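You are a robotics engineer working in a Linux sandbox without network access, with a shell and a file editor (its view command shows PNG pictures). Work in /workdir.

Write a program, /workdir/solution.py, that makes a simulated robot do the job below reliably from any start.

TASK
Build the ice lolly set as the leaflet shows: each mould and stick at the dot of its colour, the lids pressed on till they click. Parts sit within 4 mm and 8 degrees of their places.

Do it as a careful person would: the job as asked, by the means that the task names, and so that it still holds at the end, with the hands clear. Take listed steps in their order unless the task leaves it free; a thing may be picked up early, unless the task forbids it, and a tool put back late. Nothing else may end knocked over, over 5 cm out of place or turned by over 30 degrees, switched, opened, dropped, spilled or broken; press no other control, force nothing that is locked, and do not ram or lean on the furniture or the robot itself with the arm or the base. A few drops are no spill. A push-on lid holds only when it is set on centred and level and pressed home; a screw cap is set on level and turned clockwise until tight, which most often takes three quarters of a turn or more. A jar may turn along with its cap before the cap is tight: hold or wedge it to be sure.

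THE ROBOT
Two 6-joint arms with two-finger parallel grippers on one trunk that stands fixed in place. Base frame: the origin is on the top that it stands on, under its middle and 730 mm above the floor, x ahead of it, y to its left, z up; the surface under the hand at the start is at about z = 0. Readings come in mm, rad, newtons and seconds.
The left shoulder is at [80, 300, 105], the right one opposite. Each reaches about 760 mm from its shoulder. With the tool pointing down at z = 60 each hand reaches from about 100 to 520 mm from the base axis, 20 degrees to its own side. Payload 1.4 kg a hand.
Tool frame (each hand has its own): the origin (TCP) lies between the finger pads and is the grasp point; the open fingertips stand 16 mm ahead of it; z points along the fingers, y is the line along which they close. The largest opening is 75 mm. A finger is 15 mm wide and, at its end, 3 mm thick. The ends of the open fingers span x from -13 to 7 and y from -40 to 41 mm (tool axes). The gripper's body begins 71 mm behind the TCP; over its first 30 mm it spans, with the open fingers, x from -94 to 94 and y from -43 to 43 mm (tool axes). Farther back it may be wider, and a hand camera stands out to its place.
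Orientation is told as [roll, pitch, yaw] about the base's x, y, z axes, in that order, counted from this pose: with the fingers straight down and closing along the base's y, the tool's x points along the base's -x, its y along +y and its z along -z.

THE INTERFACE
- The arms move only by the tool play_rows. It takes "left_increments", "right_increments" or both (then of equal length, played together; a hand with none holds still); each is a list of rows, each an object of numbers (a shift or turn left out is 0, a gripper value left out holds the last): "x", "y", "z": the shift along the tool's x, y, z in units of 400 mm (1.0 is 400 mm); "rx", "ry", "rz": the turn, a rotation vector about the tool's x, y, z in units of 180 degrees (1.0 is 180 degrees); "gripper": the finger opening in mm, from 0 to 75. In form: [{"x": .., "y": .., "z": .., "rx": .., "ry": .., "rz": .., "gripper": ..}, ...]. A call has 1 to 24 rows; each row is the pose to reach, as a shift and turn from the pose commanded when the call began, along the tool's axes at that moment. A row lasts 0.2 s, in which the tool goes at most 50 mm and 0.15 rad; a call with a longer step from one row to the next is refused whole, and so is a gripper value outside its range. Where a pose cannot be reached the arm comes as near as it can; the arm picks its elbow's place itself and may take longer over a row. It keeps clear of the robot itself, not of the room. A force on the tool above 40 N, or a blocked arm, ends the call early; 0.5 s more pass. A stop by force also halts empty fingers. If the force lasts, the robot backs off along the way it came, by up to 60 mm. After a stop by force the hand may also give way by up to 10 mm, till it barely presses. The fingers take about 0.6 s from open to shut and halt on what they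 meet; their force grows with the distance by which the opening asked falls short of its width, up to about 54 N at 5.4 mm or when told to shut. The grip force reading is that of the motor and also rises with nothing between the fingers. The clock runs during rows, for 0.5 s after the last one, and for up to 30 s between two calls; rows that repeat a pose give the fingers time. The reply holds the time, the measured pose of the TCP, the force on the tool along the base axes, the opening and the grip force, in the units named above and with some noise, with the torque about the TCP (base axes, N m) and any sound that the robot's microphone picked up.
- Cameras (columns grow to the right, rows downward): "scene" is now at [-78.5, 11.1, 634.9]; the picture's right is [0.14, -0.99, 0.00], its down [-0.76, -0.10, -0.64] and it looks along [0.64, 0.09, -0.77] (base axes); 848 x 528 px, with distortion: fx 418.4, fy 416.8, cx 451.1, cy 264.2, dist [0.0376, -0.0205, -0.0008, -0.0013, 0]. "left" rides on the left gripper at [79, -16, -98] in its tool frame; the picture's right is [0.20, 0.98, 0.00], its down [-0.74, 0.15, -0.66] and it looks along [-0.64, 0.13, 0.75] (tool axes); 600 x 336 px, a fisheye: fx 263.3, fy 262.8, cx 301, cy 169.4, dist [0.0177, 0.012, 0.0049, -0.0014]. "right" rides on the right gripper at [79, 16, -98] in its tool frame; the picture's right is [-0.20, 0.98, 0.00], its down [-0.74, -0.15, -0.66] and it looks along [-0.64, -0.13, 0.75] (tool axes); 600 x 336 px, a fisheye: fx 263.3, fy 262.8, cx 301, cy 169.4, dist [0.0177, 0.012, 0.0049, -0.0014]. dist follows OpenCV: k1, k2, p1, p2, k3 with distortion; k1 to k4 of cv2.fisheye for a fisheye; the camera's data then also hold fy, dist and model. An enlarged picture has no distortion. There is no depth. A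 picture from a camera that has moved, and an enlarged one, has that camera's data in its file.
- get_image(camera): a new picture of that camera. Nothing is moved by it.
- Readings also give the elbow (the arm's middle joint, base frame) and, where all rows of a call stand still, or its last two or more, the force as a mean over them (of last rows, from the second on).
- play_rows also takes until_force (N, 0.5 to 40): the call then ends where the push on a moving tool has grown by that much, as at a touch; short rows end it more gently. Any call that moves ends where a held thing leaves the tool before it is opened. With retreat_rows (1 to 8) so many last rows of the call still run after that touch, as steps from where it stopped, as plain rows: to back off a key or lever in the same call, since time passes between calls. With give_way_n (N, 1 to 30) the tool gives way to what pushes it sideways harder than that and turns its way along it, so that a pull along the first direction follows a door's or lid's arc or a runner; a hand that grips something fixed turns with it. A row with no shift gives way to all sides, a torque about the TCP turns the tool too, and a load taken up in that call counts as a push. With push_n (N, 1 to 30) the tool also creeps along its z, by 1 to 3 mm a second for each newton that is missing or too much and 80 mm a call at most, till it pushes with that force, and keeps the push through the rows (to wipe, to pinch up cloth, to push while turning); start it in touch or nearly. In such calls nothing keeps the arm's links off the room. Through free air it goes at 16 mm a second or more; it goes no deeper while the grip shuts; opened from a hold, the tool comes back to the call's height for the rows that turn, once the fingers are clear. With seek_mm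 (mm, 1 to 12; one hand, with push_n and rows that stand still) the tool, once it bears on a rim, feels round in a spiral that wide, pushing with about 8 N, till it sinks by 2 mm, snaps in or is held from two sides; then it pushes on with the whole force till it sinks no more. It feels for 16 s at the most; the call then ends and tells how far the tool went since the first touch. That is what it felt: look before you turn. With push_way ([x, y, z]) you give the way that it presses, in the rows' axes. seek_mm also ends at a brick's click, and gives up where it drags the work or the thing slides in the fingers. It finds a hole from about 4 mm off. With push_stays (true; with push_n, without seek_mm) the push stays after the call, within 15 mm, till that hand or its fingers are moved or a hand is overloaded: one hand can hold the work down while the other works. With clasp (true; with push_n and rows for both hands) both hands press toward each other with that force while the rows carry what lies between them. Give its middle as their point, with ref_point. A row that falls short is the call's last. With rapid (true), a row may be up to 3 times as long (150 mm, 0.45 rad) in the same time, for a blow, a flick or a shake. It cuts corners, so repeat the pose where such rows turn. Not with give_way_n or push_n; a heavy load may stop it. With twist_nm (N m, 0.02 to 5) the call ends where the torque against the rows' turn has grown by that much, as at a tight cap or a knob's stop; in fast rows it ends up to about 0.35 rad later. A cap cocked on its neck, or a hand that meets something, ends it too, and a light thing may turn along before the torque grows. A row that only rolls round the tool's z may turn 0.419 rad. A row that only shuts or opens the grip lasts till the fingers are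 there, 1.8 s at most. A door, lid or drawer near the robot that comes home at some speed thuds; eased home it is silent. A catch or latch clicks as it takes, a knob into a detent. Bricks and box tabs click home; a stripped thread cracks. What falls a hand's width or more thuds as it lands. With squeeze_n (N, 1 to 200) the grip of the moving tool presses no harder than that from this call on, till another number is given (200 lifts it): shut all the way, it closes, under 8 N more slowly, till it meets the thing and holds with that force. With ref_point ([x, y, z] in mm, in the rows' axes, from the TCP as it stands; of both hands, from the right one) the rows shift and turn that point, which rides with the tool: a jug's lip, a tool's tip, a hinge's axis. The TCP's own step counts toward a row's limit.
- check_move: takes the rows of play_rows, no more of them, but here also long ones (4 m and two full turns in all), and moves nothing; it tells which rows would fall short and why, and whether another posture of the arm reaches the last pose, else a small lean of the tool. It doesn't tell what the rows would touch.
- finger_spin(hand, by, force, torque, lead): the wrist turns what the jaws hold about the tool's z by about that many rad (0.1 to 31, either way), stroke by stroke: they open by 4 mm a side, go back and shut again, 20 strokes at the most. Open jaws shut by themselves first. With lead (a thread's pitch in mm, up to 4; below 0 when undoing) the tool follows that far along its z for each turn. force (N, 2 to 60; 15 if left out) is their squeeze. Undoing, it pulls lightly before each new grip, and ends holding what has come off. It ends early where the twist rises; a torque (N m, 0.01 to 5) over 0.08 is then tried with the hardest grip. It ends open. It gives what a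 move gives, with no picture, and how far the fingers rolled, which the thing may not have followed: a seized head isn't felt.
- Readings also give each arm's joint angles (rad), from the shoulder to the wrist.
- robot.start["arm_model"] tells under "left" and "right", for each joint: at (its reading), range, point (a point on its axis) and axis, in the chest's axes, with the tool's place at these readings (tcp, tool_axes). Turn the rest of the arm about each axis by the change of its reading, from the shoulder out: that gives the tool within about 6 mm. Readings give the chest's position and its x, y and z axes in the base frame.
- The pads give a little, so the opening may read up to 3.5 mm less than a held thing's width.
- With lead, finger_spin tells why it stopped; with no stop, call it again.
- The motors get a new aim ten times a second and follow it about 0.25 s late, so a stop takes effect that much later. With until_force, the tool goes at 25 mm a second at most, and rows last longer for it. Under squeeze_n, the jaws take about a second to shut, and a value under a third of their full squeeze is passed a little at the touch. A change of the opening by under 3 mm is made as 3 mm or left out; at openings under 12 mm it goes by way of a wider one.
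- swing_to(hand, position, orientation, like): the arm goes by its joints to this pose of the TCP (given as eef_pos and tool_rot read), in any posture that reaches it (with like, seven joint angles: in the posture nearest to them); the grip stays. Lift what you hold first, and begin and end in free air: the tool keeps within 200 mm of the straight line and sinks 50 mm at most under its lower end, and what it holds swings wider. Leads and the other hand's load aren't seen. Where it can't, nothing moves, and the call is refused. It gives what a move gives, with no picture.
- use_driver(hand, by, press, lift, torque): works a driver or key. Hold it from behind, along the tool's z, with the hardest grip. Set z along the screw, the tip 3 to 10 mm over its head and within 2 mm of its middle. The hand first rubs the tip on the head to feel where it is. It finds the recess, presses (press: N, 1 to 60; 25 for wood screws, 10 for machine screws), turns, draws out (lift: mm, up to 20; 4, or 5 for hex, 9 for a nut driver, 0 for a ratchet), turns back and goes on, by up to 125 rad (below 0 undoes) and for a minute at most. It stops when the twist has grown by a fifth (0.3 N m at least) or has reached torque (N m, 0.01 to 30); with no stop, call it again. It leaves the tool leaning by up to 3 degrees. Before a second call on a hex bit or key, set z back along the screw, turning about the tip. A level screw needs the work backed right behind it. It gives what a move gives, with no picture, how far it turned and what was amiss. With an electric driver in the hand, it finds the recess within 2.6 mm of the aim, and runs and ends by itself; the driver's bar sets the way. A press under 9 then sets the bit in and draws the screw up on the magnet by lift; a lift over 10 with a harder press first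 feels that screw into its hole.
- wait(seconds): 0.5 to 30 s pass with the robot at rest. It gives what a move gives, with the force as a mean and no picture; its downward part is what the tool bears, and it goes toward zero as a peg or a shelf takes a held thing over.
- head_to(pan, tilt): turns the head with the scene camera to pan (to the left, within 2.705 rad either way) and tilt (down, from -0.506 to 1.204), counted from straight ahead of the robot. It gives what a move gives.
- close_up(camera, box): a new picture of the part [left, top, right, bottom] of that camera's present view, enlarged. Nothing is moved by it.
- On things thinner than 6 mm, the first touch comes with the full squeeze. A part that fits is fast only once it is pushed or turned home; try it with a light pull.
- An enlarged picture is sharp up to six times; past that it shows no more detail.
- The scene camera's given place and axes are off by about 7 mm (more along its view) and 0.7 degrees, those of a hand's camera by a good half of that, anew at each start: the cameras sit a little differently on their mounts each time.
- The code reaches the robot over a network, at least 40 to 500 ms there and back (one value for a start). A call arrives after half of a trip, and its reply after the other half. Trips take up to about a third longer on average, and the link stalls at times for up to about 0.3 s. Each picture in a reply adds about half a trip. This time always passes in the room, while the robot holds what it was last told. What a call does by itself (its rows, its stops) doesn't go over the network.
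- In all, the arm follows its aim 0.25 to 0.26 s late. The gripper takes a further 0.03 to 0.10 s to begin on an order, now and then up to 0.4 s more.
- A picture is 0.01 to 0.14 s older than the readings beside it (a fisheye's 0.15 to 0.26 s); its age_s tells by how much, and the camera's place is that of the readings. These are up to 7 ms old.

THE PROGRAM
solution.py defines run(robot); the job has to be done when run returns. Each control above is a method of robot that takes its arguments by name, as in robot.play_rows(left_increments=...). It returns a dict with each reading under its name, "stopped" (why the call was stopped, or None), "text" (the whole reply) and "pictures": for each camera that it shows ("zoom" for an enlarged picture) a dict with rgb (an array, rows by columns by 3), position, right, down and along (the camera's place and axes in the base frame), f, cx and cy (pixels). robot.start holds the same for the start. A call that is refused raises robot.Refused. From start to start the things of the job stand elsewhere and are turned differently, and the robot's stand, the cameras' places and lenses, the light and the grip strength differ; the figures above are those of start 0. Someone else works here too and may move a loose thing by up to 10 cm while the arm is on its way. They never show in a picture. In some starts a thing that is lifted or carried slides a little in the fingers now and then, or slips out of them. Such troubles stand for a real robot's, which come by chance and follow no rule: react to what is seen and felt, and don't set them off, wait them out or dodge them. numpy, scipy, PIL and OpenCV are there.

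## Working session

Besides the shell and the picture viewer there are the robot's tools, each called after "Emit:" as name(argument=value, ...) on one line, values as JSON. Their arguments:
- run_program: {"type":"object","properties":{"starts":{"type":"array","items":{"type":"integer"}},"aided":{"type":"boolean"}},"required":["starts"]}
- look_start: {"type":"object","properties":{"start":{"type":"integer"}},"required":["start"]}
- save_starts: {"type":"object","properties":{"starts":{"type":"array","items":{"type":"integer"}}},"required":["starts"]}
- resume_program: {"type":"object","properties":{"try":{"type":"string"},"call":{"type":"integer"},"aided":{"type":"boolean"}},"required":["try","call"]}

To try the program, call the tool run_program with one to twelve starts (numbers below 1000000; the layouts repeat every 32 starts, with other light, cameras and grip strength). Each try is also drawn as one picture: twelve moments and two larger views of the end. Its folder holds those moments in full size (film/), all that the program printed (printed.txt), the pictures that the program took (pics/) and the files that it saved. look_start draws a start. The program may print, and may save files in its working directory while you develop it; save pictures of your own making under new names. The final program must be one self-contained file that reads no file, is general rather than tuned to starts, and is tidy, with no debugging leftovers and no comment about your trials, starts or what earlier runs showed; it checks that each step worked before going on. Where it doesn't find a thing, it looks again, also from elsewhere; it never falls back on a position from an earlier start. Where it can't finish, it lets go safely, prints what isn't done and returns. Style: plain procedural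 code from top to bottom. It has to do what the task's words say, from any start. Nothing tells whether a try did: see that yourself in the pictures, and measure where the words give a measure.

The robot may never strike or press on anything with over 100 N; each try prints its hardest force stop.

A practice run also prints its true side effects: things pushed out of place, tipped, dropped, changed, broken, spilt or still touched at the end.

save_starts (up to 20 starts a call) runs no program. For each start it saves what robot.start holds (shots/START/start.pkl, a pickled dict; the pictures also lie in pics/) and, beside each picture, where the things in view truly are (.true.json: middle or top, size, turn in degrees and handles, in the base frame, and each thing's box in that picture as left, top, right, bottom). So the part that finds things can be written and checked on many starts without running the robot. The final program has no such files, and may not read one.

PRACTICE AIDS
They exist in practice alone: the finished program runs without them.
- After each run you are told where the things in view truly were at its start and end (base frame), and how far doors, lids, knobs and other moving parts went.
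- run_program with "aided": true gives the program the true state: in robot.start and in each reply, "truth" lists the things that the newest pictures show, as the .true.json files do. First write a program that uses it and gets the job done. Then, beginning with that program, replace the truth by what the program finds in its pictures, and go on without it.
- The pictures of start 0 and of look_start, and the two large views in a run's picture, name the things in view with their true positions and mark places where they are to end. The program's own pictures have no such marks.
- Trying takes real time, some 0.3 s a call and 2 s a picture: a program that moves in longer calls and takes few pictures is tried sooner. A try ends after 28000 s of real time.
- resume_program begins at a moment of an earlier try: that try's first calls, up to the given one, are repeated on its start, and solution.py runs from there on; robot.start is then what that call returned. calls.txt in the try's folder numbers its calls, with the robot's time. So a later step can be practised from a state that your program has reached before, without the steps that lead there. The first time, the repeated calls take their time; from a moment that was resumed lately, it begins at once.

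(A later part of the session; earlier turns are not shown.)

```bash
cd /workdir; cat src/p6*.py src/p3*.py
```

```text
# ---------------------------------------------------------------- keeping clear

def balls_of(item):
    return placed(item.T, item.shape.balls)


def arm_balls(arm, angles, opening, loaded=False):
    links = arm.fix @ link_poses(angles, arm.hand)
    parts = arm_parts(arm, links, opening)[:5]
    if loaded:
        parts.append(thing(arm.held.kind, T=links[..., 6, :, :] @ arm.grasp))
    return np.concatenate([balls_of(part) for part in parts], -2)


def clearance(balls, things, most=40.0):
    """For each set of balls, how near it comes to any of the things."""
    flat = balls.reshape(-1, 4).astype(np.float32)
    gaps = np.full(len(flat), most, np.float32)
    for item in things:
        M = inv(item.T).astype(np.float32)
        local = flat[:, :3] @ M[:3, :3].T + M[:3, 3]
        outside = np.abs(local - np.float32(item.shape.middle)) - np.float32(item.shape.half)
        near = np.flatnonzero(np.maximum(np.maximum(outside[:, 0], outside[:, 1]), outside[:, 2]) - flat[:, 3] < gaps)
        local, least = local[near].T, gaps[near] + flat[near, 3]
        for middle, half in zip(np.float32(item.shape.box_middles), np.float32(item.shape.box_halves)):
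            outside = np.abs(local - middle[:, None]) - half[:, None]
            least = np.minimum(least, norm(np.maximum(outside, 0), axis=0) + np.minimum(outside.max(0), 0))
        gaps[near] = least - flat[near, 3]
    return gaps.reshape(balls.shape[:-1]).min(-1, initial=most)


def other_arm(job, arm):
    return job.arms["left" if arm.hand == "right" else "right"]


def obstacles(job, but=None):
    return job.room + [item for item in everything(job) if item is not but]


# ---------------------------------------------------------------- moving

class Stuck(Exception):
    """A step did not work."""


PARKED = np.array([0, -0.6, 1.25, 1.45, 0, 0])


def take_in(job, reply):
    for hand, arm in job.arms.items():
        note_tool(arm, read_tool(reply, hand))
        arm.opening = reply[hand + "_opening"]
    job.clicks += "snap" in reply["text"] or "click" in reply["text"]
    job.touching = "leant on" in reply["text"]


def swing(job, arm):
    """Rows count from the commanded pose, which a stop leaves unknown. This commands it outright, where that can be done."""
    T = tool_pose(arm.command, arm.hand) @ inv(FINGERS_DOWN)
    turn = np.array([np.arctan2(T[2, 1], T[2, 2]), -np.arcsin(T[2, 0]), heading(T[:3, 0])])
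    with suppress(job.robot.Refused):
        take_in(job, job.robot.swing_to(hand=arm.hand, position=T[:3, 3].tolist(), orientation=turn.tolist()))
        arm.astray = False


def rows_for(arm, commands):
    return [dict(zip(("x", "y", "z", "rx", "ry", "rz"), np.r_[step[:3, 3] / 400, turn_of(step) / np.pi].tolist()))
            for step in inv(tool_pose(arm.command, arm.hand)) @ tool_pose(commands, arm.hand)]


def allowed(job, arm, T):
    """Whether the robot lets the tool go to this pose, as it keeps clear of itself."""
    rows = rows_for(arm, motor_angles(arm, link_angles(arm, T))[None])
    return "no clear posture" not in job.robot.check_move(**{arm.hand + "_increments": rows})["text"]


def play(job, arm, commands, opening=None, **options):
    """Takes the motors through these angles, a row for each."""
    commands = between(arm, [arm.command, *commands], 40)[1:]
    for part in np.split(commands, range(24, len(commands), 24)):
        rows = rows_for(arm, part)
        if opening is not None:
            rows[0]["gripper"] = float(np.clip(opening, 0, 75))
        try:
            reply = job.robot.play_rows(**{arm.hand + "_increments": rows}, **options)
        except job.robot.Refused as why:
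            raise Stuck(f"the {arm.hand} arm refuses: {why}")
        take_in(job, reply)
        if reply["stopped"] or "out of reach" in reply["text"]:
            arm.command, arm.astray = arm.q, True
            raise Stuck(f"the {arm.hand} arm was stopped: {reply['stopped'] or 'out of reach'}")
        arm.command = part[-1]


def between(arm, corners, step):
    """Postures from corner to corner, so close that the tool goes about step mm from one to the next."""
    way = [corners[0]]
    for a, b in zip(corners, corners[1:]):
        tools = tool_pose(np.linspace(a, b, 7), arm.hand)
        length = 6 * (np.array([gap_between(A, B) for A, B in zip(tools, tools[1:])]) * (1, 280)).max()
        way += list(np.linspace(a, b, int(max(length, 150 * np.abs(b - a).max()) / step) + 2)[1:])
    return np.array(way)


def route(job, arm, goal, opening):
    """Postures from the present one to the goal that keep clear of everything, and their clearances."""
    things = obstacles(job, arm.held) + parts_now(other_arm(job, arm))
    up = -np.eye(6)[1]
    vias = [[]] + [[arm.angles + a * up, goal + b * up] for a, b in ((0.1, 0.1), (0.22, 0.22), (0.4, 0.4), (0.6, 0.6))]
    for _ in range(60):
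        lifts, shake = job.random.uniform(0, 0.5, (2, 1)), job.random.normal(0, (0.15, 0.05, 0.15, 0.2, 0.2, 0.2), (2, 6))
        vias.append(list(np.array([arm.angles, goal]) + lifts * up + shake * job.random.uniform(0.2, 1.5)))
    trials = []
    for via in vias:
        way = between(arm, [arm.angles] + [np.clip(q, JOINT_LOW + 0.08, JOINT_HIGH - 0.08) for q in via] + [goal], 11)
        gaps = clearance(arm_balls(arm, way, opening, arm.held is not None), things, 80) - arm.doubt
        gaps = np.minimum(gaps, body_room(way - arm.zero))
        gone = 2.0 * np.arange(len(way))
        wanted = np.minimum(22, np.minimum(gaps[0] + gone, gaps[-1] + gone[::-1]) - 2)
        trials.append(((wanted - gaps).max(), way, gaps))
        if trials[-1][0] <= 0:
            break
    _, way, gaps = min(trials, key=lambda trial: trial[0])
    if gaps.min() < min(6, gaps[0] - 1.5, gaps[-1] - 1.5):
        raise Stuck(f"the {arm.hand} arm has no free way")
    return way, gaps


def yielding(arm, angles, force):
    """How far the soft joints have to be commanded past this posture to push down with this force."""
    links = arm.fix @ link_poses(angles, arm.hand)
    point = links[6, :3, 3] if arm.held is None else carry(links[6] @ arm.grasp, arm.held.shape.middle)
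    return joint_torques(links, point, -Z * force) / STIFFNESS


def drive(job, arm, way, opening=None, force=0):
    """Takes the links through these postures. Each command leads its joint by what the friction will keep back."""
    gone, commands = np.zeros(6), []
    for before, angles in zip([arm.angles, *way], way):
        gone = angles - before + gone * (gone * (angles - before) > 0)
        friction = FRICTION + PLAY + DRAG * np.abs(weight_torques(angles, arm.hand))
        lead = friction * np.tanh(gone / (0.2 * DEG)) + yielding(arm, angles, force)
        commands.append(motor_angles(arm, angles) + arm.bias + lead)
    if joint_room(np.array(commands)).min() < -0.06:
        raise Stuck(f"the {arm.hand} arm cannot reach that far")
    play(job, arm, np.clip(commands, JOINT_LOW + 0.005, JOINT_HIGH - 0.005), opening)
    if np.abs(way[-1] - arm.angles).max() < 0.7 * DEG:
        arm.bias = np.clip(arm.bias + 0.2 * (way[-1] - arm.angles), -0.4 * DEG, 0.4 * DEG)


def travel(job, arm, goal, opening=None):
    """Goes to a posture through free air, slowly where it comes near to things."""
    if arm.astray:
        swing(job, arm)
    arm.fix = arm.stand
    way, gaps = route(job, arm, goal, max(arm.opening, opening or 0))
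    kept = [k for k in range(1, len(way)) if k % 3 == 0 or gaps[max(k - 2, 0):k + 3].min() < 25 or k >= len(way) - 2]
    drive(job, arm, way[kept], opening)
    check_hold(arm)


def park(job, arm):
    if np.abs(arm.angles - PARKED).max() > 0.15:
        travel(job, arm, PARKED)


def park_both(job):
    for arm in job.arms.values():
        park(job, arm)


def reach(job, arm, T, step=10, force=0):
    """Goes straight to a pose nearby, bearing down with this force."""
    distance, angle = gap_between(arm.T, T)
    count = int(max(distance / step, angle / 0.06)) + 1
    drive(job, arm, link_angles(arm, np.array([blend(arm.T, T, (k + 1) / count) for k in range(count)])), force=force)


def settle(job, arm, T, within=0.7, tries=4):
    """Reaches till the fingers, or the foot of what they hold, are there. Gives what is left to go."""
    point = np.zeros(3) if arm.held is None else arm.grasp[:3, 3]
    for _ in range(tries):
        reach(job, arm, T)
        if job.touching:
            raise Stuck(f"the {arm.hand} arm touches something")
        left = carry(T, point) - carry(arm.T, point)
        if norm(left * (1, 1, 0.4)) < within and gap_between(arm.T, T)[1] < within * DEG:
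            break
    return left


def set_fingers(job, arm, opening, squeeze=200):
    play(job, arm, [arm.command] * 2, opening, squeeze_n=squeeze)


def lost_hold(arm):
    return arm.held is not None and arm.opening < min(3, arm.width - 3)


def check_hold(arm):
    if lost_hold(arm):
        raise Stuck(f"the {arm.held.colour} {arm.held.kind} has left the fingers")


# ---------------------------------------------------------------- calibrating an arm

def viewpoints(job, arm, points, count):
    """Postures, unlike one another, from which the hand's camera sees most of the points past the fingers."""
    yaw, tilt, swing, across, down, far = job.random.uniform((-2.4, -0.4, -0.5, -0.6, -0.45, 170),
                                                             (2.4, 0.6, 0.5, 0.6, 0.4, 340), (20000, 6)).T
    tools = spin(Z, yaw) @ spin(Y, -tilt) @ spin(X, swing) @ FINGERS_DOWN
    cameras = tools @ arm.mount @ spin(Y, across) @ spin(X, -down)
    tools[:, :3, 3] = points.mean(0) - cameras[:, :3, 3] - far[:, None] * cameras[:, :3, 2]
    angles = link_angles(arm, tools)
    view = wide_view(job, arm.hand)
    uv = project(view, (inv(tools @ arm.mount) @ np.c_[points, np.ones(len(points))].T)[:, :3].transpose(0, 2, 1))
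    fingers = cv2.dilate(covered(view, parts_now(arm)[:3], view.image.shape[:2]), np.ones((15, 15)))
    shown = in_picture(view, uv, 25) & (np.abs(uv[..., 0] - view.lens["cx"]) < 230)
    shown[shown] = fingers[tuple(np.int32(uv[shown]).T[::-1])] == 0
    angles = angles[(room_at(angles) > 0.12) & (np.abs(angles[:, 4]) < 0.7) & (shown.mean(1) > 0.85)][:500]
    angles = angles[clearance(arm_balls(arm, angles, arm.opening), obstacles(job), 80) > 50]
    chosen = [np.median(angles, 0)] if len(angles) else []
    for _ in range(min(count, len(angles))):
        apart = norm((angles[:, None] - chosen) * (3, 2, 2, 1.5, 1.5, 1), axis=2).min(1)
        chosen.append(angles[apart.argmin() if len(chosen) == 1 else apart.argmax()])
    return chosen[1:]


def fit_arm(job, arm, sightings):
    """The joints' zeros, the camera's mount and the arm's stand that explain where its camera was seen to be."""
    doubt = np.r_[np.full(6, 0.04), spread(3, 3, 0.35, 0.35), spread(1.5, 0.5, 0.1, 0.35)]

    def misfit(x):
        arm.zero, arm.mount, arm.stand = x[:6], arm.told_mount @ pose(x[6:9], x[9:12]), nudge(job.base.T, x[12:])
        cameras = [arm.stand @ tool_pose(angles + arm.zero, arm.hand) @ arm.mount for angles, _ in sightings]
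        offs = [offset(job.base.T, seen @ inv(camera)) for (_, seen), camera in zip(sightings, cameras)]
        return np.r_[(offs / spread(0.5, 0.5, 0.25, 0.15)).ravel(), x / doubt]

    misfit(least_squares(misfit, np.zeros(18), x_scale=doubt, loss="soft_l1", f_scale=2).x)
    arm.fix = arm.stand
    note_tool(arm, tool_pose(arm.q, arm.hand))


def calibrate(job, arm):
    """Looks at the base from several sides to learn where the camera and fingers truly are; says whether it could."""
    dots, sightings, arm.doubt = dots_on(job.base, job.dots), [], 30
    points = np.vstack([carry(job.base.T, square(PLATE, 270, 70))] + [dot.T[:3, 3] for dot in dots])
    set_fingers(job, arm, 15)
    for angles in viewpoints(job, arm, points, 14):
        travel(job, arm, angles)
        take_in(job, job.robot.wait(seconds=0.5))
        view = wide_view(job, arm.hand)
        seen = base_by_dots(job, view)
        if seen is None:
            continue
        view.T = job.base.T @ inv(seen) @ view.T
        fit([view], [job.base] + dots, [freedom([view], job.base.T, spread(8, 15, 3, 3))], everything(job),
            (6, 4, 3, 2, 1.5, 1, 0.7, 0.5))
        if job.base.match > 0.55:
            sightings.append((arm.angles - arm.zero, view.T))
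            fit_arm(job, arm, sightings)
            arm.doubt = max(0, 24 - 6 * len(sightings))
        if len(sightings) == 8:
            break
    park(job, arm)
    return len(sightings) >= 5


# ---------------------------------------------------------------- the arms

SIDE = {"left": 1, "right": -1}
FINGERS_DOWN = spin(Y, np.pi)
# Joints here: shoulder yaw, shoulder pitch, elbow, wrist pitch, wrist swing, wrist roll.
JOINT_AXES = np.array([Z, Y, Y, Y, X, Z])
JOINT_PLACES = [pose((60, 0, 105)), pose((20, 0, 0)), pose((0, 0, 264), -Y * np.pi / 2),
                pose((245, 0, 60), -Y * np.pi / 2), pose((0, 0, -74)), pose()]
TOOL_PLACE = pose((-44, 0, -166.3), Y * np.pi)
JOINT_LOW = np.array([-2.0, -1.2, 0.45, -1.535, -1.4, -2.059])
JOINT_HIGH = np.array([2.0, 2.059, 2.7, 1.535, 1.4, 2.059])
STIFFNESS = np.array([80, 80, 80, 10, 10, 10.0])                  # N m a rad
PLAY = np.array([0.14, 0.03, 0.02, 0.04, 0.08, 0.05]) * DEG       # how far a link trails its motor
SAG = np.array([0, 0.05, 0.05, 0.35, 0.5, 0]) * DEG               # its bend for each N m of weight
FRICTION = np.array([0.25, 0.2, 0.15, 0.44, 0.5, 0.36]) * DEG     # how far a motor trails its command,
DRAG = np.array([0, 0.072, 0.068, 0.1, 0.1, 0]) * DEG             # and how much farther for each N m of weight
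GUARDED = np.array([(-47, 0, -48, 85), (87, 0, -111, 38), (0, 0, 0, 25.0)])     # balls round the hand
LINK_MASSES = [(1, 1.2, (0, 0, 132)), (2, 1.0, (130, 0, 55)), (3, 0.45, (20, 0, -60)), (4, 0.4, (0, 0, -20)),
               (5, 0.6, (0, 0, -80))]


def link_poses(q, hand):
    """The poses of the six links and of the tool; q may hold many postures."""
    T, links = pose(Y * 300 * SIDE[hand]), []
    for k in range(6):
        T = T @ JOINT_PLACES[k] @ spin(JOINT_AXES[k], q[..., k])
        links.append(T)
    return np.stack(links + [T @ TOOL_PLACE], -3)


def tool_pose(q, hand):
    return link_poses(q, hand)[..., 6, :, :]


def joints_for(T, hand):
    """The joint angles that put the tool at T; out of reach, the elbow's lies beyond its range."""
    wrist = T @ inv(TOOL_PLACE)
    place = wrist[..., :3, 3] - JOINT_PLACES[0][:3, 3] - Y * 300 * SIDE[hand]
    yaw = heading(place)
    M = spin(Z, -yaw) @ wrist
    pitch = np.arctan2(M[..., 0, 2], M[..., 2, 2])
    out, up = norm(place[..., :2], axis=-1) - 20 + 74 * np.sin(pitch), place[..., 2] + 74 * np.cos(pitch)
    forearm = np.hypot(245, 60)
    cosine = (out ** 2 + up ** 2 - 264 ** 2 - forearm ** 2) / (2 * 264 * forearm)
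    bend = np.arccos(np.clip(cosine, -1, 1))
    shoulder = np.arctan2(out, up) - np.arctan2(forearm * np.sin(bend), 264 + forearm * np.cos(bend))
    elbow = bend + np.arctan2(60, 245) - np.maximum(cosine - 1, 0)
    return np.stack([yaw, shoulder, elbow, (pitch - shoulder - elbow) % (2 * np.pi) - np.pi,
                     np.arcsin(np.clip(-M[..., 1, 2], -1, 1)), np.arctan2(M[..., 1, 0], M[..., 1, 1])], -1)


def joint_room(q):
    """How far the joints are from their nearest end."""
    return np.minimum(q - JOINT_LOW, JOINT_HIGH - q).min(-1)


def body_room(q):
    """How far the hand is from where the robot halts it, short of its own shoulder and upper arm."""
    links, gaps = link_poses(q, "left"), []
    for k, low, high, radius in ((0, -105, -26, 66), (1, 0, 264, 30)):
        balls = placed(inv(links[..., k, :, :]) @ links[..., 6, :, :], GUARDED)
        balls[..., 2] -= np.clip(balls[..., 2], low, high)
        gaps.append((norm(balls[..., :3], axis=-1) - balls[..., 3] - radius).min(-1))
    return np.minimum(*gaps)


def room_at(q):
    """How far the arm can go on from this posture, in rad."""
    return np.minimum(joint_room(q), body_room(q) / 150)


def joint_torques(links, point, force):
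    """The torques (N m) that a force at a point gives about the six joints."""
    axes = np.einsum("jab,jb->ja", links[:6, :3, :3], JOINT_AXES)
    return (np.cross(point - links[:6, :3, 3], force) * axes).sum(1) / 1000


def weight_torques(q, hand):
    links = link_poses(q, hand)
    return sum(joint_torques(links, carry(links[k], at), -9.81 * mass * Z) * (np.arange(6) <= k)
               for k, mass, at in LINK_MASSES)


def sag_at(q, hand):
    return SAG * weight_torques(q, hand)


def link_angles(arm, T):
    """The angles at which the links truly stand when the tool is at T."""
    return joints_for(inv(arm.fix) @ T, arm.hand)


def motor_angles(arm, angles):
    """The readings at which the links stand at these angles, apart from the joints' play."""
    return angles - arm.zero - sag_at(angles, arm.hand)


def note_tool(arm, read):
    """Takes in a reading of the tool's pose, and works out where the arm truly is."""
    q = joints_for(read, arm.hand)
    arm.trail = np.clip(arm.trail - (q - arm.q), -PLAY, PLAY)
    arm.q = q
    arm.angles = q + arm.zero + arm.trail + sag_at(q, arm.hand)
    arm.T = arm.fix @ tool_pose(arm.angles, arm.hand)
    if arm.held is not None:
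        arm.held.T = arm.T @ arm.grasp


def read_tool(reply, hand):
    roll, pitch, yaw = reply[hand + "_tool_rot"]
    return pose(reply[hand + "_eef_pos"], Z * yaw) @ spin(Y, pitch) @ spin(X, roll) @ FINGERS_DOWN


def camera_pose(picture):
    u, _, v = np.linalg.svd(np.array([picture["right"], picture["down"], picture["along"]]).T)
    out = pose(picture["position"])
    out[:3, :3] = u @ v
    return out


def new_arm(start, hand):
    read = read_tool(start, hand)
    q, mount = joints_for(read, hand), inv(read) @ camera_pose(start["pictures"][hand])
    return Record(hand=hand, q=q, angles=q, command=q, T=read, opening=start[hand + "_opening"], zero=np.zeros(6),
                  trail=np.zeros(6), bias=np.zeros(6), stand=np.eye(4), fix=np.eye(4), told_mount=mount, mount=mount,
                  doubt=30, astray=False, held=None, grasp=None, width=0)


def leaning(place, yaw, tilt):
    """The tool at a place, its fingers leaning by tilt toward the heading yaw, the camera behind."""
    return pose(place, Z * yaw) @ spin(Y, -tilt) @ FINGERS_DOWN


def finger_shape(side):
    """A wedge whose pad lies at y = 0. Its sections: z, how far back it reaches along x, its thickness."""
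    sections = [(-70, -96, 26), (-50, -96, 24), (-40, -66, 19), (-26, -46, 13), (-12, -31, 7), (-3, -22, 5),
                (5, -14, 4), (11, -8, 3.5), (16, -3, 3)]
    boxes = [(low[0], high[0], 7 - (low[1] + high[1]) / 2, low[2], 3.5 + (low[1] + high[1]) / 4, side * low[2] / 2)
             for low, high in zip(sections, sections[1:])]
    rings = [square(z, 9 - back, thick + 1, ((7 + back) / 2, side * thick / 2)) for z, back, thick in sections]
    return shape(boxes, [loft(rings)])


for _side in (1, -1):
    SHAPES["finger", _side] = finger_shape(_side)
    SHAPES["palm", _side] = shape([(-89, -63, 102, 86, -44, 0), (-109, -85, 24, 32, -82, 0), (-200, -88, 60, 60, -43, 0),
                                   (-126, -110, 100, 16, 30, -10 * _side), (-127, -95, 31, 31, 87, -17 * _side)])
SHAPES["wrist"] = shape([(-106, -40, 130, 64, 34, 0), (-45, 35, 76, 85)])
SHAPES["forearm"] = shape([(20, 100, 300, 80, 120, 0)])
SHAPES["upper arm"] = shape([(0, 300, 66, 86)])


def hand_parts(arm, tool, opening):
    fingers = [thing(("finger", side), T=tool @ slide(Y, side * opening / 2)) for side in (1, -1)]
    return fingers + [thing(("palm", SIDE[arm.hand]), T=tool)]


def arm_parts(arm, links, opening):
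    """The arm's parts as things, from the fingers up; links may hold many postures."""
    limbs = [thing(kind, T=links[..., k, :, :]) for k, kind in ((3, "wrist"), (2, "forearm"), (1, "upper arm"))]
    return hand_parts(arm, links[..., 6, :, :], opening) + limbs


def parts_now(arm):
    return arm_parts(arm, arm.fix @ link_poses(arm.angles, arm.hand), arm.opening)
```

```bash
cd /workdir; cat dev/st2.py; cat dev/d1.py; cat dev/inc.sh; cat dev/debug.py | head -150
```

```text
import sys,glob,re
kind=sys.argv[1]
for pat in sys.argv[2:]:
  for d in sorted(glob.glob(f'/workdir/runs/{pat}*')):
    on=False; n=0
    for l in open(d+'/log.txt'):
        if 'PLAN' in l:
            on=f' {kind} ' in l and 'DRAG' not in l and ('tilt 0.0' in l)
            if on: s=d[-10:]+' '+l.split()[4]+' '+re.search(r'(left|right) cost \S+ skew \d+ (tilt \d+)',l).expand(r'\1 \2')+' w'+l.split("['")[1][:2]; rot=[]; pr=''; worst=0
        elif on:
            m=re.search(r'look (see_held|aim) hand \[[^\]]*\] \| \[([^\]]*)\]',l)
            if m: rot.append([float(x) for x in m.group(2).split()[3:]])
            m=re.search(r'press (\d+)',l)
            if m: pr+=' '+m.group(1)
            m=re.search(r'settle \(1.2, 2\).*\] (\S+)deg',l)
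            if m: worst=max(worst,float(m.group(1)))
            if 'PLACED' in l or 'FAILED' in l or 'PRINT' in l:
                print(s,'slip',rot[:1],'sum',[round(sum(r[k] for r in rot),1) for k in range(3)],'bend',worst,'press',pr,l.split()[3]); on=False
from emu import *
def load(k,d='jobs'):
    job=pickle.load(open(f'/workdir/tmp/{d}/{k}.pkl','rb'))
    for t in job.room+S.everything(job): t.shape=S.SHAPES[t.kind]
    for a in job.arms.values(): a.doubt=0
    return job
if __name__=='__main__':
  for k in eval(sys.argv[1]):
    job=load(k,'jobs2'); t0=time.time(); out=[]; notes=[]
    while S.empty_seats(job):
        seats=S.empty_seats(job)
        try: p=S.choose(job,seats)
        except S.Stuck as e:
            kind,c,x=seats[0]; L=[t for t in S.loose_parts(job) if (t.kind,t.colour)==(kind,c)]
            if not L: notes.append(f'MISSING {c} {kind}'); job.parts.append(S.thing(kind,c,np.eye(4))); L=job.parts[-1:]
            else: notes.append('NONE '+say(L[0]))
            L[0].seat=x; L[0].T=S.drawn_pose(job,kind,x); out.append(kind[0]+'X'); continue
        if hasattr(p,'shift'): notes.append(f'DRAG {p.arm.hand} {p.cost:.1f} '+say(p.item)); p.item.T=p.shift@p.item.T; continue
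        tag=('h' if p.meeting is not None else 't' if p.x is None else '')+(f's{np.degrees(S.gap_between(p.grip.tool,p.grip.coming)[1]):.0f}' if S.gap_between(p.grip.tool,p.grip.coming)[1]>0.01 else '')
        out.append(f'{p.item.kind[0]}{p.arm.hand[0].upper()}{p.cost:.1f}{tag}')
        if p.cost>7 or p.x is None: notes.append(f'{p.cost:.1f}{tag} '+say(p.item))
        x=p.x if p.x is not None else S.seat_for(job,p.item)
        p.item.seat=x; p.item.T=S.drawn_pose(job,p.item.kind,x)
    print(k,' '.join(out),f'{time.time()-t0:.0f}s',flush=True)
    for n in notes: print('      ',n,flush=True)
#!/bin/bash
# incidents of a run with context
for d in /workdir/runs/$1*; do echo "=== $d"; grep -B${2:-3} -A${3:-1} "Trying again\|Giving up\|not yet clear\|Traceback" $d/log.txt | cut -c1-${4:-230}; done


# ======== development hooks
import pickle as _pk, os as _os, time as _tm, copy as _cp, traceback as _tb, json as _js
np.set_printoptions(precision=1, suppress=True, linewidth=200)
_CFG = _js.loads('''CFGTEXT''')
_LOG = open('log.txt', 'w', buffering=1)
_G = Record(n=0, t=0, job=None, t0=_tm.time(), k=0, pics=[])
_print = print
def _p(*a): _print(f'[{_G.n} {_G.t:.0f}s {_tm.time()-_G.t0:.0f}r]', *a, file=_LOG)
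class _Robot:
    def __init__(s, r): s.r = r; s.start = r.start; s.Refused = r.Refused
    def __getattr__(s, name):
        f = getattr(s.r, name)
        def call(**k):
            out = f(**k); _G.n += 1; _G.t = out.get('t', _G.t); _G.last = out
            if name in ('close_up', 'get_image'): _G.pics = _G.pics[-1:] + [out['pictures']]
            if name == 'play_rows':
                extra = [l for l in out['text'].split('\n') if not l.startswith(('left_', 'right_', 't:', 'chest', 'head'))]
                extra = [l for l in extra if l.strip() and not l.startswith(('stops so far', 'hardest'))]
                if 'heard' in out['text'] and _CFG.get('keys'): _p(list(out))
                extra = [l for l in extra if 'joints allow' not in l]
                if (extra and _CFG.get('text')) or out['stopped'] or any(w in out['text'] for w in ('sound', 'short', 'click', 'thud', 'leant', 'heard')): _p('   TEXT', extra)
            return out
        return call
def _say(t): return f"{t.colour} {t.kind} {middle_of(t)} yaw {np.degrees(heading(t.T[:3,1]))-90:.1f} tilt {np.degrees(np.arccos(np.clip(t.T[2,2],-1,1))):.1f} m {getattr(t,'match',0):.2f}/{getattr(t,'seen',0):.0f}"
def _six(v): return np.r_[v[:3], np.degrees(v[3:])]
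def _overlay(view, things, scene):
    im = (255 * np.clip(view.image / np.percentile(view.image, 99.5), 0, 1) ** .75).astype(np.uint8)[..., ::-1].copy()
    for t in things:
        for u, v in edge_points(view, t, scene, 6).uv: cv2.circle(im, (int(u * 16), int(v * 16)), 13, (255, 0, 255) if t.colour != 'purple' else (0, 255, 0), -1, cv2.LINE_AA, 4)
    return cv2.resize(im, (im.shape[1] * 500 // im.shape[0], 500), interpolation=cv2.INTER_AREA)
def _shot(views, things, scene, tag):
    _os.makedirs('dbg', exist_ok=True)
    cv2.imwrite(f'dbg/{_G.n:04d}_{tag}.jpg', np.hstack([_overlay(v, things, scene) for v in views]), [1, 88])
def _wrap(name):
    def deco(new):
        old = globals()[name]; globals()[name] = lambda *a, **k: new(old, *a, **k)
    return deco
def _slim(v):
    v = _cp.copy(v); v.image = np.float16(v.image); return v
@_wrap('look')
def _(old, job, arm, points, targets, freedoms, *a):
    T0, g0, fix0 = arm.T, arm.grasp, arm.fix
    pre = _pk.dumps((_bare(job), arm.hand, points, targets, freedoms, a)) if _CFG.get('keep') else 0
    views = old(job, arm, points, targets, freedoms, *a)
    who = _tb.extract_stack()[-3].name
    _p('  look', who, 'hand', _six(offset(pose(T0[:3, 3]), arm.T @ inv(T0))), '|', *[_six(f.moved) for f in freedoms[:2]], '|', *[f'{t.kind} {t.match:.2f}/{t.seen:.0f}' for t in targets])
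    _shot(views, targets, everything(job), who)
    _pk.dump((_G.n, who, arm.hand, targets[0].kind, arm.q, arm.trail, fix0, arm.fix, arm.T, arm.grasp), open('looks.pkl', 'ab'))
    if _CFG.get('keep'): _pk.dump((pre, _G.pics[-2:], who), open(f'dbg/{_G.n:04d}.pkl', 'wb'))
    return views
@_wrap('find_stand')
def _(old, job):
    T = job.base.T; r = old(job); _p('  stand', _six(offset(T, job.base.T @ inv(T))), f'{job.base.match:.2f}'); return r
@_wrap('fit_arm')
def _(old, job, arm, s):
    before = _six(offset(job.base.T, s[-1][1] @ inv(arm.T @ arm.mount))); old(job, arm, s)
    _p('  cal', arm.hand, len(s), f'm {job.base.match:.2f} pred', before, 'after', _six(offset(job.base.T, s[-1][1] @ inv(arm.T @ arm.mount))))
@_wrap('calibrate')
def _(old, job, arm):
    if _CFG.get('survey'):
        _save(job, 'job_0.pkl'); v = wide_view(job, 'scene'); _shot([v], job.parts + [job.base], everything(job), 'survey'); raise SystemError('done')
    r = old(job, arm); _p('calibrated', arm.hand, 'zero', np.degrees(arm.zero), 'mount', _six(offset(np.eye(4), inv(arm.told_mount) @ arm.mount)), 'stand', _six(offset(job.base.T, arm.stand))); return r
@_wrap('settle')
def _(old, job, arm, T, *a):
    n = _G.n; left = old(job, arm, T, *a)
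    _p('    settle', a, 'x', _G.n - n, f'z {T[2,3]:.1f} left', left, f'{np.degrees(gap_between(arm.T,T)[1]):.1f}deg F', np.array(_G.last[arm.hand + '_force'])); return left
@_wrap('reach')
def _(old, job, arm, T, *a, **k):
    P = arm.T[:3, 3]; old(job, arm, T, *a, **k)
    if _CFG.get('reach'): _p('      reach', T[:3, 3] - P, 'err', T[:3, 3] - arm.T[:3, 3], f'{np.degrees(gap_between(arm.T,T)[1]):.1f}deg bias', np.round(np.degrees(arm.bias) * 100))
@_wrap('route')
def _(old, job, arm, *a):
    way, gaps = old(job, arm, *a); _p('    route', arm.hand, len(way), f'gaps {gaps[0]:.0f} {gaps.min():.0f} {gaps[-1]:.0f}', way[-1]); return way, gaps
@_wrap('set_fingers')
def _(old, job, arm, *a):
    old(job, arm, *a); _p('    fingers', *a, '->', arm.opening, _G.last[arm.hand + '_grip_force'])
@_wrap('press')
def _(old, job, arm, f):
    z = arm.T[:3, 3].copy(); old(job, arm, f); _p('    press', f, 'moved', arm.T[:3, 3] - z, 'high', arm.held and round(arm.held.T[2, 3] - 81, 1), 'clicks', job.clicks)
@_wrap('survey')
def _(old, job, *a):
    n = len(job.parts); old(job, *a)
    _p('survey', a, 'missing', [(c, missing(job, c)) for c in WANTED if missing(job, c)])
    for t in job.parts[n:]: _p('   ', _say(t))
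@_wrap('choose')
def _(old, job, seats):
    plan = old(job, seats)
    if hasattr(plan, 'shift'): _p('PLAN DRAG', _say(plan.item), plan.arm.hand, plan.cost, plan.shift[:2, 3], (plan.item.T @ plan.touch)[:3, 2] * 100); return plan
    T = plan.item.T @ plan.grip.coming
    _p('PLAN', _say(plan.item), 'x', plan.x, plan.arm.hand, f'cost {plan.cost:.1f} skew {np.degrees(gap_between(plan.grip.tool, plan.grip.coming)[1]):.0f} tilt {np.degrees(np.arccos(-T[2,2])):.0f}', [f'{g.width:.0f} {g.tool[:3, 3]} {g.tool[:3, 2]}' for g in [plan.grip] + ([plan.second] if plan.meeting is not None else [])], 'meet' if plan.meeting is not None else '')
    return plan
@_wrap('place')
def _(old, job, arm, x):
    item = arm.held
    try: old(job, arm, x)
    finally: _p('PLACED' if item.seat is not None else 'FAILED', _say(item), 'off', carry(inv(drawn_pose(job, item.kind, x)), middle_of(item)) - item.shape.middle)
def print(*a): _p('PRINT', *a); _print(*a)
@_wrap('forget')
def _(old, job, item):
    _p('FORGET', _tb.extract_stack()[-3].name, _say(item)); old(job, item)
def _bare(job):
    j = _cp.copy(job); j.robot = None; j.lenses = {c: Record(lens=v.lens, image=np.zeros(v.image.shape[:2] + (0,))) for c, v in job.lenses.items()}
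    return j
def _save(job, name): _pk.dump(_bare(job), open(name, 'wb'))
@_wrap('take_stock')
def _(old, job):
    _G.job = job; _save(job, f'job_{_G.n}.pkl')
    if (empty_seats(job) or [[0]])[0][0] == _CFG.get('until') or _G.k >= _CFG.get('seats', 99): raise SystemError('done')
    _G.k += 1; old(job)
def _load(name):
    job = _pk.load(open(name, 'rb'))
    for t in job.room + everything(job): t.shape = SHAPES[t.kind]; t.__dict__.setdefault('shifts', 0)
    for a in job.arms.values(): a.__dict__.setdefault('astray', False)
    if hasattr(job, 'scene_fix'): job.scene_mount = inv(inv(job.scene_fix) @ job.scene_T) @ job.scene_T
    return job
_run = run
def run(robot):
    robot = _Robot(robot)
    try:
        if _CFG.get('resume'):
            job = _load(_CFG['resume']); job.robot = robot; _G.n = int(_CFG['resume'].split('_')[-1][:-4])
            if _CFG.get('exp'): exec(open(_CFG['exp']).read(), globals()); experiment(job)
            else: build(job); finish(job)
        else: _run(robot)
    except SystemError: pass
    except Exception: print(_tb.format_exc()[-700:])
    finally:
        _p('END', _tb.format_exc()[-1500:])
        if _G.job: print('seated', sum(t.seat is not None for t in _G.job.parts), 'calls', _G.n, f'real {_tm.time()-_G.t0:.0f}')
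```

```bash
cd /workdir; grep -n "stick" runs/044_start78/log.txt | head -80
```

```text
6:[19 9s 52r]     purple stick [294.4 296.7  49. ] yaw -0.5 tilt 0.0 m 0.94/142
8:[19 9s 52r]     yellow stick [404.  296.8  49. ] yaw -181.3 tilt 0.0 m 0.98/136
10:[19 9s 52r]     red stick [513.9 296.9  49. ] yaw -182.0 tilt 0.0 m 0.98/149
12:[19 9s 52r]     orange stick [349.3 296.8  49. ] yaw -181.5 tilt 0.0 m 0.98/144
14:[19 9s 52r]     green stick [457.2 296.9  49. ] yaw -0.6 tilt 0.0 m 0.98/136
355:[591 612s 619r] PLAN purple stick [287.8 292.2  58. ] yaw 0.0 tilt 0.0 m 0.94/142 x 60 right cost 3.8 skew 0 tilt 61 ['10 [ 0.  -5.9 82. ] [ 0.   0.9 -0.5]'] 
359:[597 625s 624r]   look come_to hand [-1.4  1.3 -3.   0.2 -0.4  0. ] | [-0.4 -0.8  0.4  0.   0.1 -0.2] | stick 0.87/260
363:[605 632s 627r]   look see_held hand [-1.3 -0.8 -0.9  0.  -0.3 -0. ] | [-1.1  0.8  0.8  4.   0.1  1.8] | stick 0.93/341
366:[610 637s 633r]   look aim hand [-0.4  0.5 -0.2  0.   0.  -0.2] | [ 0.1  0.1 -0.3  0.7  0.4  0.8] [ 0.2  0.1 -0.   0.  -0.   0. ] | stick 0.83/256 base 0.17/19 deck 0.95/425 mould 0.71/19 mould 0.91/19 lid 0.94/155 lid 0.75/160
369:[614 640s 635r]   look aim hand [ 0.3 -0.5 -1.3 -0.2 -0.2 -0.1] | [ 0.2  0.2 -0.7  0.9 -1.3  0.3] [-0.  -0.2  0.   0.  -0.   0. ] | stick 0.87/228 base 0.15/62 deck 0.96/444 mould 0.57/41 mould 0.82/36 lid 0.93/149 lid 0.71/174
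376:[630 662s 653r]   look aim hand [-0.  -1.5  0.  -0.   0.  -0.1] | [-1.3 -0.2 -0.1  0.1  2.5 -0.2] [ 0.  -0.5 -0.   0.   0.  -0.1] | stick 0.47/229 base 0.25/12 deck 0.94/413 mould 0.33/16 mould 0.96/22 lid 0.10/153 lid 0.71/160
377:[630 662s 654r] FAILED purple stick [403.9 -68.3 163.3] yaw -85.6 tilt 2.7 m 0.47/229 off [ 2.2  0.  78.3]
378:[630 662s 654r] PRINT Trying again: the seat of the purple stick is not as it was
379:[633 664s 657r]   look see_held hand [ 0.  -0.6 -0.  -0.  -0.  -0. ] | [-0.6 -0.1  1.  -0.  -1.9 -0.5] | stick 0.46/223
382:[638 666s 665r]   look aim hand [ 0.2 -0.  -0.3 -0.  -0.1 -0.1] | [-0.3 -0.  -0.1 -0.1  0.2  0. ] [ 0.1 -0.1 -0.   0.   0.  -0.1] | stick 0.49/231 base 0.14/22 deck 0.96/413 mould 0.40/36 mould 0.96/22 lid 0.06/156 lid 0.72/160
383:[638 666s 665r] FAILED purple stick [403.9 -65.3 164.9] yaw -85.4 tilt 0.5 m 0.49/231 off [-0.9  0.3 79.9]
384:[638 666s 665r] PRINT Trying again: the seat of the purple stick is not as it was
385:[641 669s 668r]   look see_held hand [ 0.3  0.7 -0.  -0.  -0.  -0.1] | [-0.7 -0.2  1.1 -0.2 -1.4 -0.3] | stick 0.50/230
388:[646 671s 675r]   look aim hand [-0.1 -0.4 -0.5 -0.1  0.  -0. ] | [ 0.3 -0.   0.3 -0.1  0.5  0.1] [ 0.1 -0.2  0.   0.  -0.  -0.1] | stick 0.48/233 base 0.20/16 deck 0.93/398 mould 0.44/27 mould 0.96/22 lid 0.09/155 lid 0.72/160
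389:[646 671s 675r] FAILED purple stick [404.  -69.8 163.1] yaw -85.3 tilt 0.8 m 0.48/233 off [ 3.6  0.  78.1]
390:[646 671s 675r] PRINT Trying again: the seat of the purple stick is not as it was
391:[649 673s 678r]   look see_held hand [ 0.  -0.1 -0.  -0.  -0.  -0. ] | [-1.3 -0.3  1.2 -0.3 -1.6 -0.5] | stick 0.49/225
398:[657 690s 702r]   look leave hand [ 0.5 -0.6 -0.4 -0.  -0.1 -0.1] | [-1.9  0.3 -0.   0.8  0.9 -0.4] | stick 0.01/347
399:[657 690s 702r] FORGET leave purple stick [239.4  90.3  49. ] yaw -27.9 tilt 1.2 m 0.01/347
403:[665 695s 711r]     purple stick [224.8 105.3   4.5] yaw 85.9 tilt 87.5 m 0.93/242
404:[666 695s 713r] PLAN yellow stick [395.6 292.   58. ] yaw 0.2 tilt 0.0 m 0.98/136 x 20 left cost 1.5 skew 0 tilt 40 ['24 [-8.   0.  87.5] [ 0.6  0.  -0.8]'] 
407:[670 701s 716r]   look come_to hand [-0.4 -1.5 -0.  -0.2  0.2 -0. ] | [-0.1  0.1 -0.2 -0.  -0.1 -0.1] | stick 0.85/237
411:[676 706s 721r]   look see_held hand [-0.9 -0.  -1.  -0.2 -0.1 -0.1] | [-1.4 -0.3 -0.6  0.3 -0.   0.3] | stick 0.96/268
414:[681 711s 728r]   look aim hand [-1.  -1.5 -1.4  0.1  0.  -0.3] | [ 0.5 -0.1 -0.8 -0.3  0.4 -0.2] [-0.1  0.7 -0.   0.  -0.   0.4] | stick 0.95/299 base 0.51/76 deck 1.00/633 mould 0.14/25 mould 0.78/30 mould 0.62/30 lid 0.06/284 lid 0.81/160 lid 0.90/232
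417:[687 716s 733r]   look aim hand [ 1.4 -0.5 -1.   0.2  0.1  0. ] | [-0.   0.   0.  -0.2  0.1 -0.3] [ 0.1 -0.2  0.   0.  -0.   0. ] | stick 0.98/251 base 0.52/96 deck 0.99/661 mould 0.13/36 mould 0.89/38 mould 0.61/41 lid 0.05/281 lid 0.83/174 lid 0.88/263
423:[702 729s 744r]   look place hand [-0.1  0.5 -0.3  0.  -0.  -0.3] | [ 0.3 -0.6  0.3 -1.2 -0.7  0.6] | stick 0.92/153 lid 0.87/250
424:[702 729s 744r] PLACED yellow stick [401.4 -26.2  85.3] yaw -84.4 tilt 1.5 m 0.92/153 off [0.1 0.3 0.3]
425:[704 729s 746r] PLAN red stick [503.5 292.5  58. ] yaw 0.2 tilt 0.0 m 0.98/149 x -20 left cost 1.7 skew 0 tilt 35 ['24 [-6.5  0.  86.9] [ 0.6  0.  -0.8]'] 
428:[708 735s 750r]   look come_to hand [-2.3 -3.5 -0.4 -0.1  0.2 -0. ] | [ 0.5  0.2 -0.3 -0.  -0.1 -0. ] | stick 0.84/270
432:[716 742s 756r]   look see_held hand [ 0.4  0.9  0.4 -0.3 -0.  -0.1] | [ 0.8  0.   0.5  0.6 -0.2 -0.5] | stick 0.93/296
435:[721 747s 763r]   look aim hand [-0.2 -1.6 -1.5  0.1  0.1 -0.2] | [-1.  -0.5 -8.1  0.1  0.3  1. ] [-0.3 -0.5  0.  -0.   0.  -0.4] | stick 0.96/289 base 0.90/348 deck 0.97/947 mould 0.76/33 mould 0.52/33 mould 0.78/30 lid 0.87/243 lid 0.85/221 lid 0.82/162 stick 0.90/125
438:[725 750s 767r]   look aim hand [ 1.4 -0.8 -0.7  0.2  0.1 -0.1] | [ 0.3 -0.  -0.3  0.3 -0.3  0.6] [-0.1 -0.3  0.   0.   0.  -0.1] | stick 0.92/236 base 0.79/380 deck 0.98/990 mould 0.70/52 mould 0.82/52 mould 0.64/49 lid 0.87/268 lid 0.89/219 lid 0.83/180 stick 0.93/121
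444:[737 761s 777r]   look place hand [ 0.3  0.3  0.2  0.4  0.1 -0.3] | [ 0.5 -1.2  0.6 -1.6 -0.7  2.1] | stick 0.82/148 lid 0.85/255
445:[737 761s 777r] PLACED red stick [397.9  12.5  85.6] yaw -83.2 tilt 1.8 m 0.82/148 off [ 1.3 -0.2  0.6]
446:[739 761s 780r] PLAN orange stick [341.7 292.1  58. ] yaw 0.2 tilt 0.0 m 0.98/144 x -60 left cost 1.5 skew 0 tilt 34 ['24 [-6.3  0.  86.7] [ 0.6  0.  -0.8]'] 
449:[743 768s 784r]   look come_to hand [ 0.  -1.2 -0.9 -0.4 -0.3 -0.1] | [-0.  -0.3  0.1  0.1  0.1 -0. ] | stick 0.89/305
453:[749 774s 789r]   look see_held hand [-0.9  0.4 -1.1 -0.2 -0.1 -0. ] | [-2.2  0.3  3.3  0.7  1.6 -0.1] | stick 0.91/303
456:[754 778s 796r]   look aim hand [-0.6 -2.1 -1.9  0.1  0.1 -0.3] | [ 2.4 -0.6 -3.8  0.1 -1.3  0.8] [-0.1 -0.2  0.   0.   0.   0.1] | stick 0.94/295 base 0.93/397 deck 0.97/838 mould 0.80/36 mould 0.91/33 mould 0.63/16 lid 0.84/223 lid 0.87/250 lid 0.86/164 stick 0.90/119
459:[760 783s 801r]   look aim hand [ 2.2  0.1 -0.8  0.3  0.2  0. ] | [-0.  -0.3 -0.  -0.4  0.  -0.4] [ 0.1 -0.4  0.   0.   0.  -0.1] | stick 0.97/250 base 0.78/451 deck 0.97/851 mould 0.68/58 mould 0.77/63 mould 0.80/44 lid 0.85/219 lid 0.87/264 lid 0.86/180 stick 0.87/115
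465:[770 792s 810r]   look place hand [ 0.3 -0.5 -0.1  0.2 -0.1 -0.2] | [-0.3 -0.3  0.  -0.1  0.3  0.8] | stick 0.78/145 lid 0.87/254
466:[770 792s 810r] PLACED orange stick [393.8  53.3  85. ] yaw -84.6 tilt 0.3 m 0.78/145 off [ 0.2 -0.6 -0. ]
467:[772 792s 813r] PLAN green stick [449.7 292.5  58. ] yaw 0.2 tilt 0.0 m 0.98/136 x -100 left cost 1.7 skew 0 tilt 35 ['24 [-5.1  0.  84.8] [ 0.6  0.  -0.8]'] 
470:[776 798s 817r]   look come_to hand [ 1.  -2.  -0.8 -0.4 -0.3 -0.1] | [-0.3 -0.3  0.2  0.1  0.2 -0. ] | stick 0.87/298
474:[782 804s 821r]   look see_held hand [-1.2  0.5 -1.1 -0.  -0.3 -0. ] | [-2.5  0.1  3.4  0.1  1.1  0.2] | stick 0.95/295
477:[787 809s 828r]   look aim hand [ 0.1 -1.9 -1.4  0.   0.2 -0.3] | [ 1.9 -0.4 -3.1  0.2 -1.1  0.8] [-0.1 -0.   0.   0.   0.   0.1] | stick 0.91/300 base 0.87/344 frame 0.28/3 deck 0.97/713 mould 0.91/38 mould 0.75/38 lid 0.85/227 lid 0.84/268 stick 0.88/120
480:[793 814s 833r]   look aim hand [ 1.8 -0.3 -0.9  0.1  0.2 -0. ] | [ 0.  -0.1 -0.   0.1 -0.1  0.1] [ 0.1 -0.2  0.  -0.   0.  -0. ] | stick 0.95/244 base 0.70/409 frame 1.00/11 deck 0.96/741 mould 0.72/63 mould 0.71/80 lid 0.85/223 lid 0.84/270 stick 0.80/119
486:[801 821s 840r]   look place hand [ 0.9 -0.4  0.4  0.2  0.1 -0.1] | [ 0.2 -1.1  0.2 -1.1 -0.2  1.4] | stick 0.82/147 lid 0.79/254
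487:[801 821s 840r] PLACED green stick [391.2  92.6  85.2] yaw -83.8 tilt 1.1 m 0.82/147 off [0.8 0.  0.2]
488:[803 821s 849r] PLAN purple stick [224.8 105.3   4.5] yaw 85.9 tilt 87.5 m 0.93/242 x 60 left cost 5.7 skew 0 tilt 2 ['12 [-12.7   0.   45. ] [ 1.   0.  -0.1]', '24 [ 4.2  0.  90.4] [-0.6  0.  -0.8]'] meet
491:[807 832s 854r]   look come_to hand [ 1.8  0.1 -0.1  0.2  0.1 -0.2] | [ 0.3 -0.  -0.  -2.9 -0.2 -0.5] | stick 0.92/421
495:[813 838s 859r]   look see_held hand [ 0.3 -1.8 -0.4  0.   0.1 -0. ] | [ 0.7 -0.8 -0.7  0.   2.4  0.4] | stick 0.90/307
497:[817 845s 865r]   look see_held hand [ 0.  -1.9 -1.3 -0.2  0.1  0.1] | [-0.1  0.2  0.1  0.1  0.1 -0.3] | stick 0.86/280
499:[820 850s 872r]   look hand_over hand [-1.1  3.3 -0.3 -0.1 -0.2 -0.1] | [-0.7 -0.8  0.  -0.   0.2 -0. ] | stick 0.90/205
505:[828 861s 880r]   look see_held hand [-1.2 -0.6 -1.7 -0.2  0.  -0.3] | [-4.   0.2  5.3 -0.1  0.5 -0.3] | stick 0.98/162
508:[833 865s 887r]   look aim hand [-1.8  2.4  0.  -0.3  0.4  0.1] | [ 2.3  1.  -3.5  0.1 -0.4  0.1] [ 0.3 -0.3  0.   0.  -0.   0.2] | stick 0.89/188 base 0.94/244 deck 0.98/674 mould 0.27/22 mould 0.85/16 lid 0.14/175 lid 0.68/198 stick 0.97/83
509:[833 865s 887r] FAILED purple stick [405.1 -63.3 169.4] yaw -84.4 tilt 1.1 m 0.89/188 off [-2.9  0.8 84.4]
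510:[833 865s 887r] PRINT Trying again: the seat of the purple stick is not as it was
511:[836 868s 889r]   look see_held hand [-0.7  0.3 -1.1  0.  -0.1 -0.1] | [ 1.1  0.5 -1.5 -0.3 -0.   0.3] | stick 0.93/191
514:[841 869s 896r]   look aim hand [-2.3  2.7 -0.2 -0.5  0.3  0.2] | [-0.7 -0.3  1.   1.   0.1 -0. ] [ 0.4  0.2  0.   0.  -0.  -0. ] | stick 0.91/199 base 0.95/255 deck 0.99/677 mould 0.27/25 mould 0.96/22 lid 0.06/149 lid 0.73/202 stick 0.96/73
515:[841 869s 896r] FAILED purple stick [402.2 -65.3 162.7] yaw -84.4 tilt 0.9 m 0.91/199 off [-1.2 -2.3 77.7]
516:[841 869s 896r] PRINT Trying again: the seat of the purple stick is not as it was
517:[844 872s 899r]   look see_held hand [-1.   0.2 -0.7  0.  -0.1 -0.1] | [ 0.7  0.3 -1.1 -0.8 -0.1  0. ] | stick 0.92/192
520:[849 873s 904r]   look aim hand [-1.6  2.5  0.5 -0.2  0.3  0.1] | [-0.8 -0.3  1.1  0.4  0.  -0.2] [ 0.3 -0.1  0.   0.  -0.   0. ] | stick 0.94/196 base 0.95/246 deck 0.98/634 mould 0.39/34 mould 0.94/16 lid 0.19/173 lid 0.72/201 stick 1.00/73
521:[849 873s 904r] FAILED purple stick [405.5 -65.4 165. ] yaw -84.6 tilt 0.3 m 0.94/196 off [-0.8  1.  80. ]
522:[849 873s 904r] PRINT Trying again: the seat of the purple stick is not as it was
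523:[852 876s 907r]   look see_held hand [-0.9  0.5 -1.2 -0.  -0.  -0. ] | [ 0.8  0.3 -1.  -0.7 -0.1  0.1] | stick 0.94/190
529:[861 895s 928r]   look leave hand [ 0.9  0.9 -0.   0.  -0.  -0. ] | [-0.9  0.2  0.   0.1 -0.   0. ] | stick 0.00/205
530:[861 895s 928r] FORGET leave purple stick [150.9 -31.3  49. ] yaw -54.1 tilt 0.1 m 0.00/205
534:[870 900s 941r]     purple stick [ 208.6 -113.9    8.3] yaw -234.7 tilt 91.8 m 0.93/241
535:[871 900s 950r] PLAN purple stick [ 208.6 -113.9    8.3] yaw -234.7 tilt 91.8 m 0.93/241 x 60 right cost 5.1 skew 14 tilt 27 ['24 [-11.3   0.   84. ] [ 0.9  0.  -0.4]'] 
538:[875 917s 956r]   look come_to hand [ 0.4 -0.   0.4  0.1 -0.1  0. ] | [ 0.5 -0.8 -0.1  1.7  1.6  0.4] | stick 0.82/257
542:[883 924s 961r]   look see_held hand [ 0.4  0.3  0.   0.2 -0.  -0. ] | [ 0.3  1.2  0.5  0.3  0.1 -2.3] | stick 0.65/210
545:[888 930s 968r]   look aim hand [-0.4  2.1 -1.2  0.2 -0.1 -0.1] | [-0.3 -0.4  0.4 -1.2  0.9 -0.1] [ 0.3  0.2  0.   0.  -0.  -0. ] | stick 0.88/387 base 0.56/77 deck 0.99/758 mould 0.35/30 mould 0.90/27 lid 0.06/173 lid 0.80/241 stick 0.83/206
546:[888 930s 968r] FAILED purple stick [399.7 -63.3 161.5] yaw -263.9 tilt 1.2 m 0.88/387 off [-3.4 -4.6 76.5]
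547:[888 930s 968r] PRINT Trying again: the seat of the purple stick is not as it was
```

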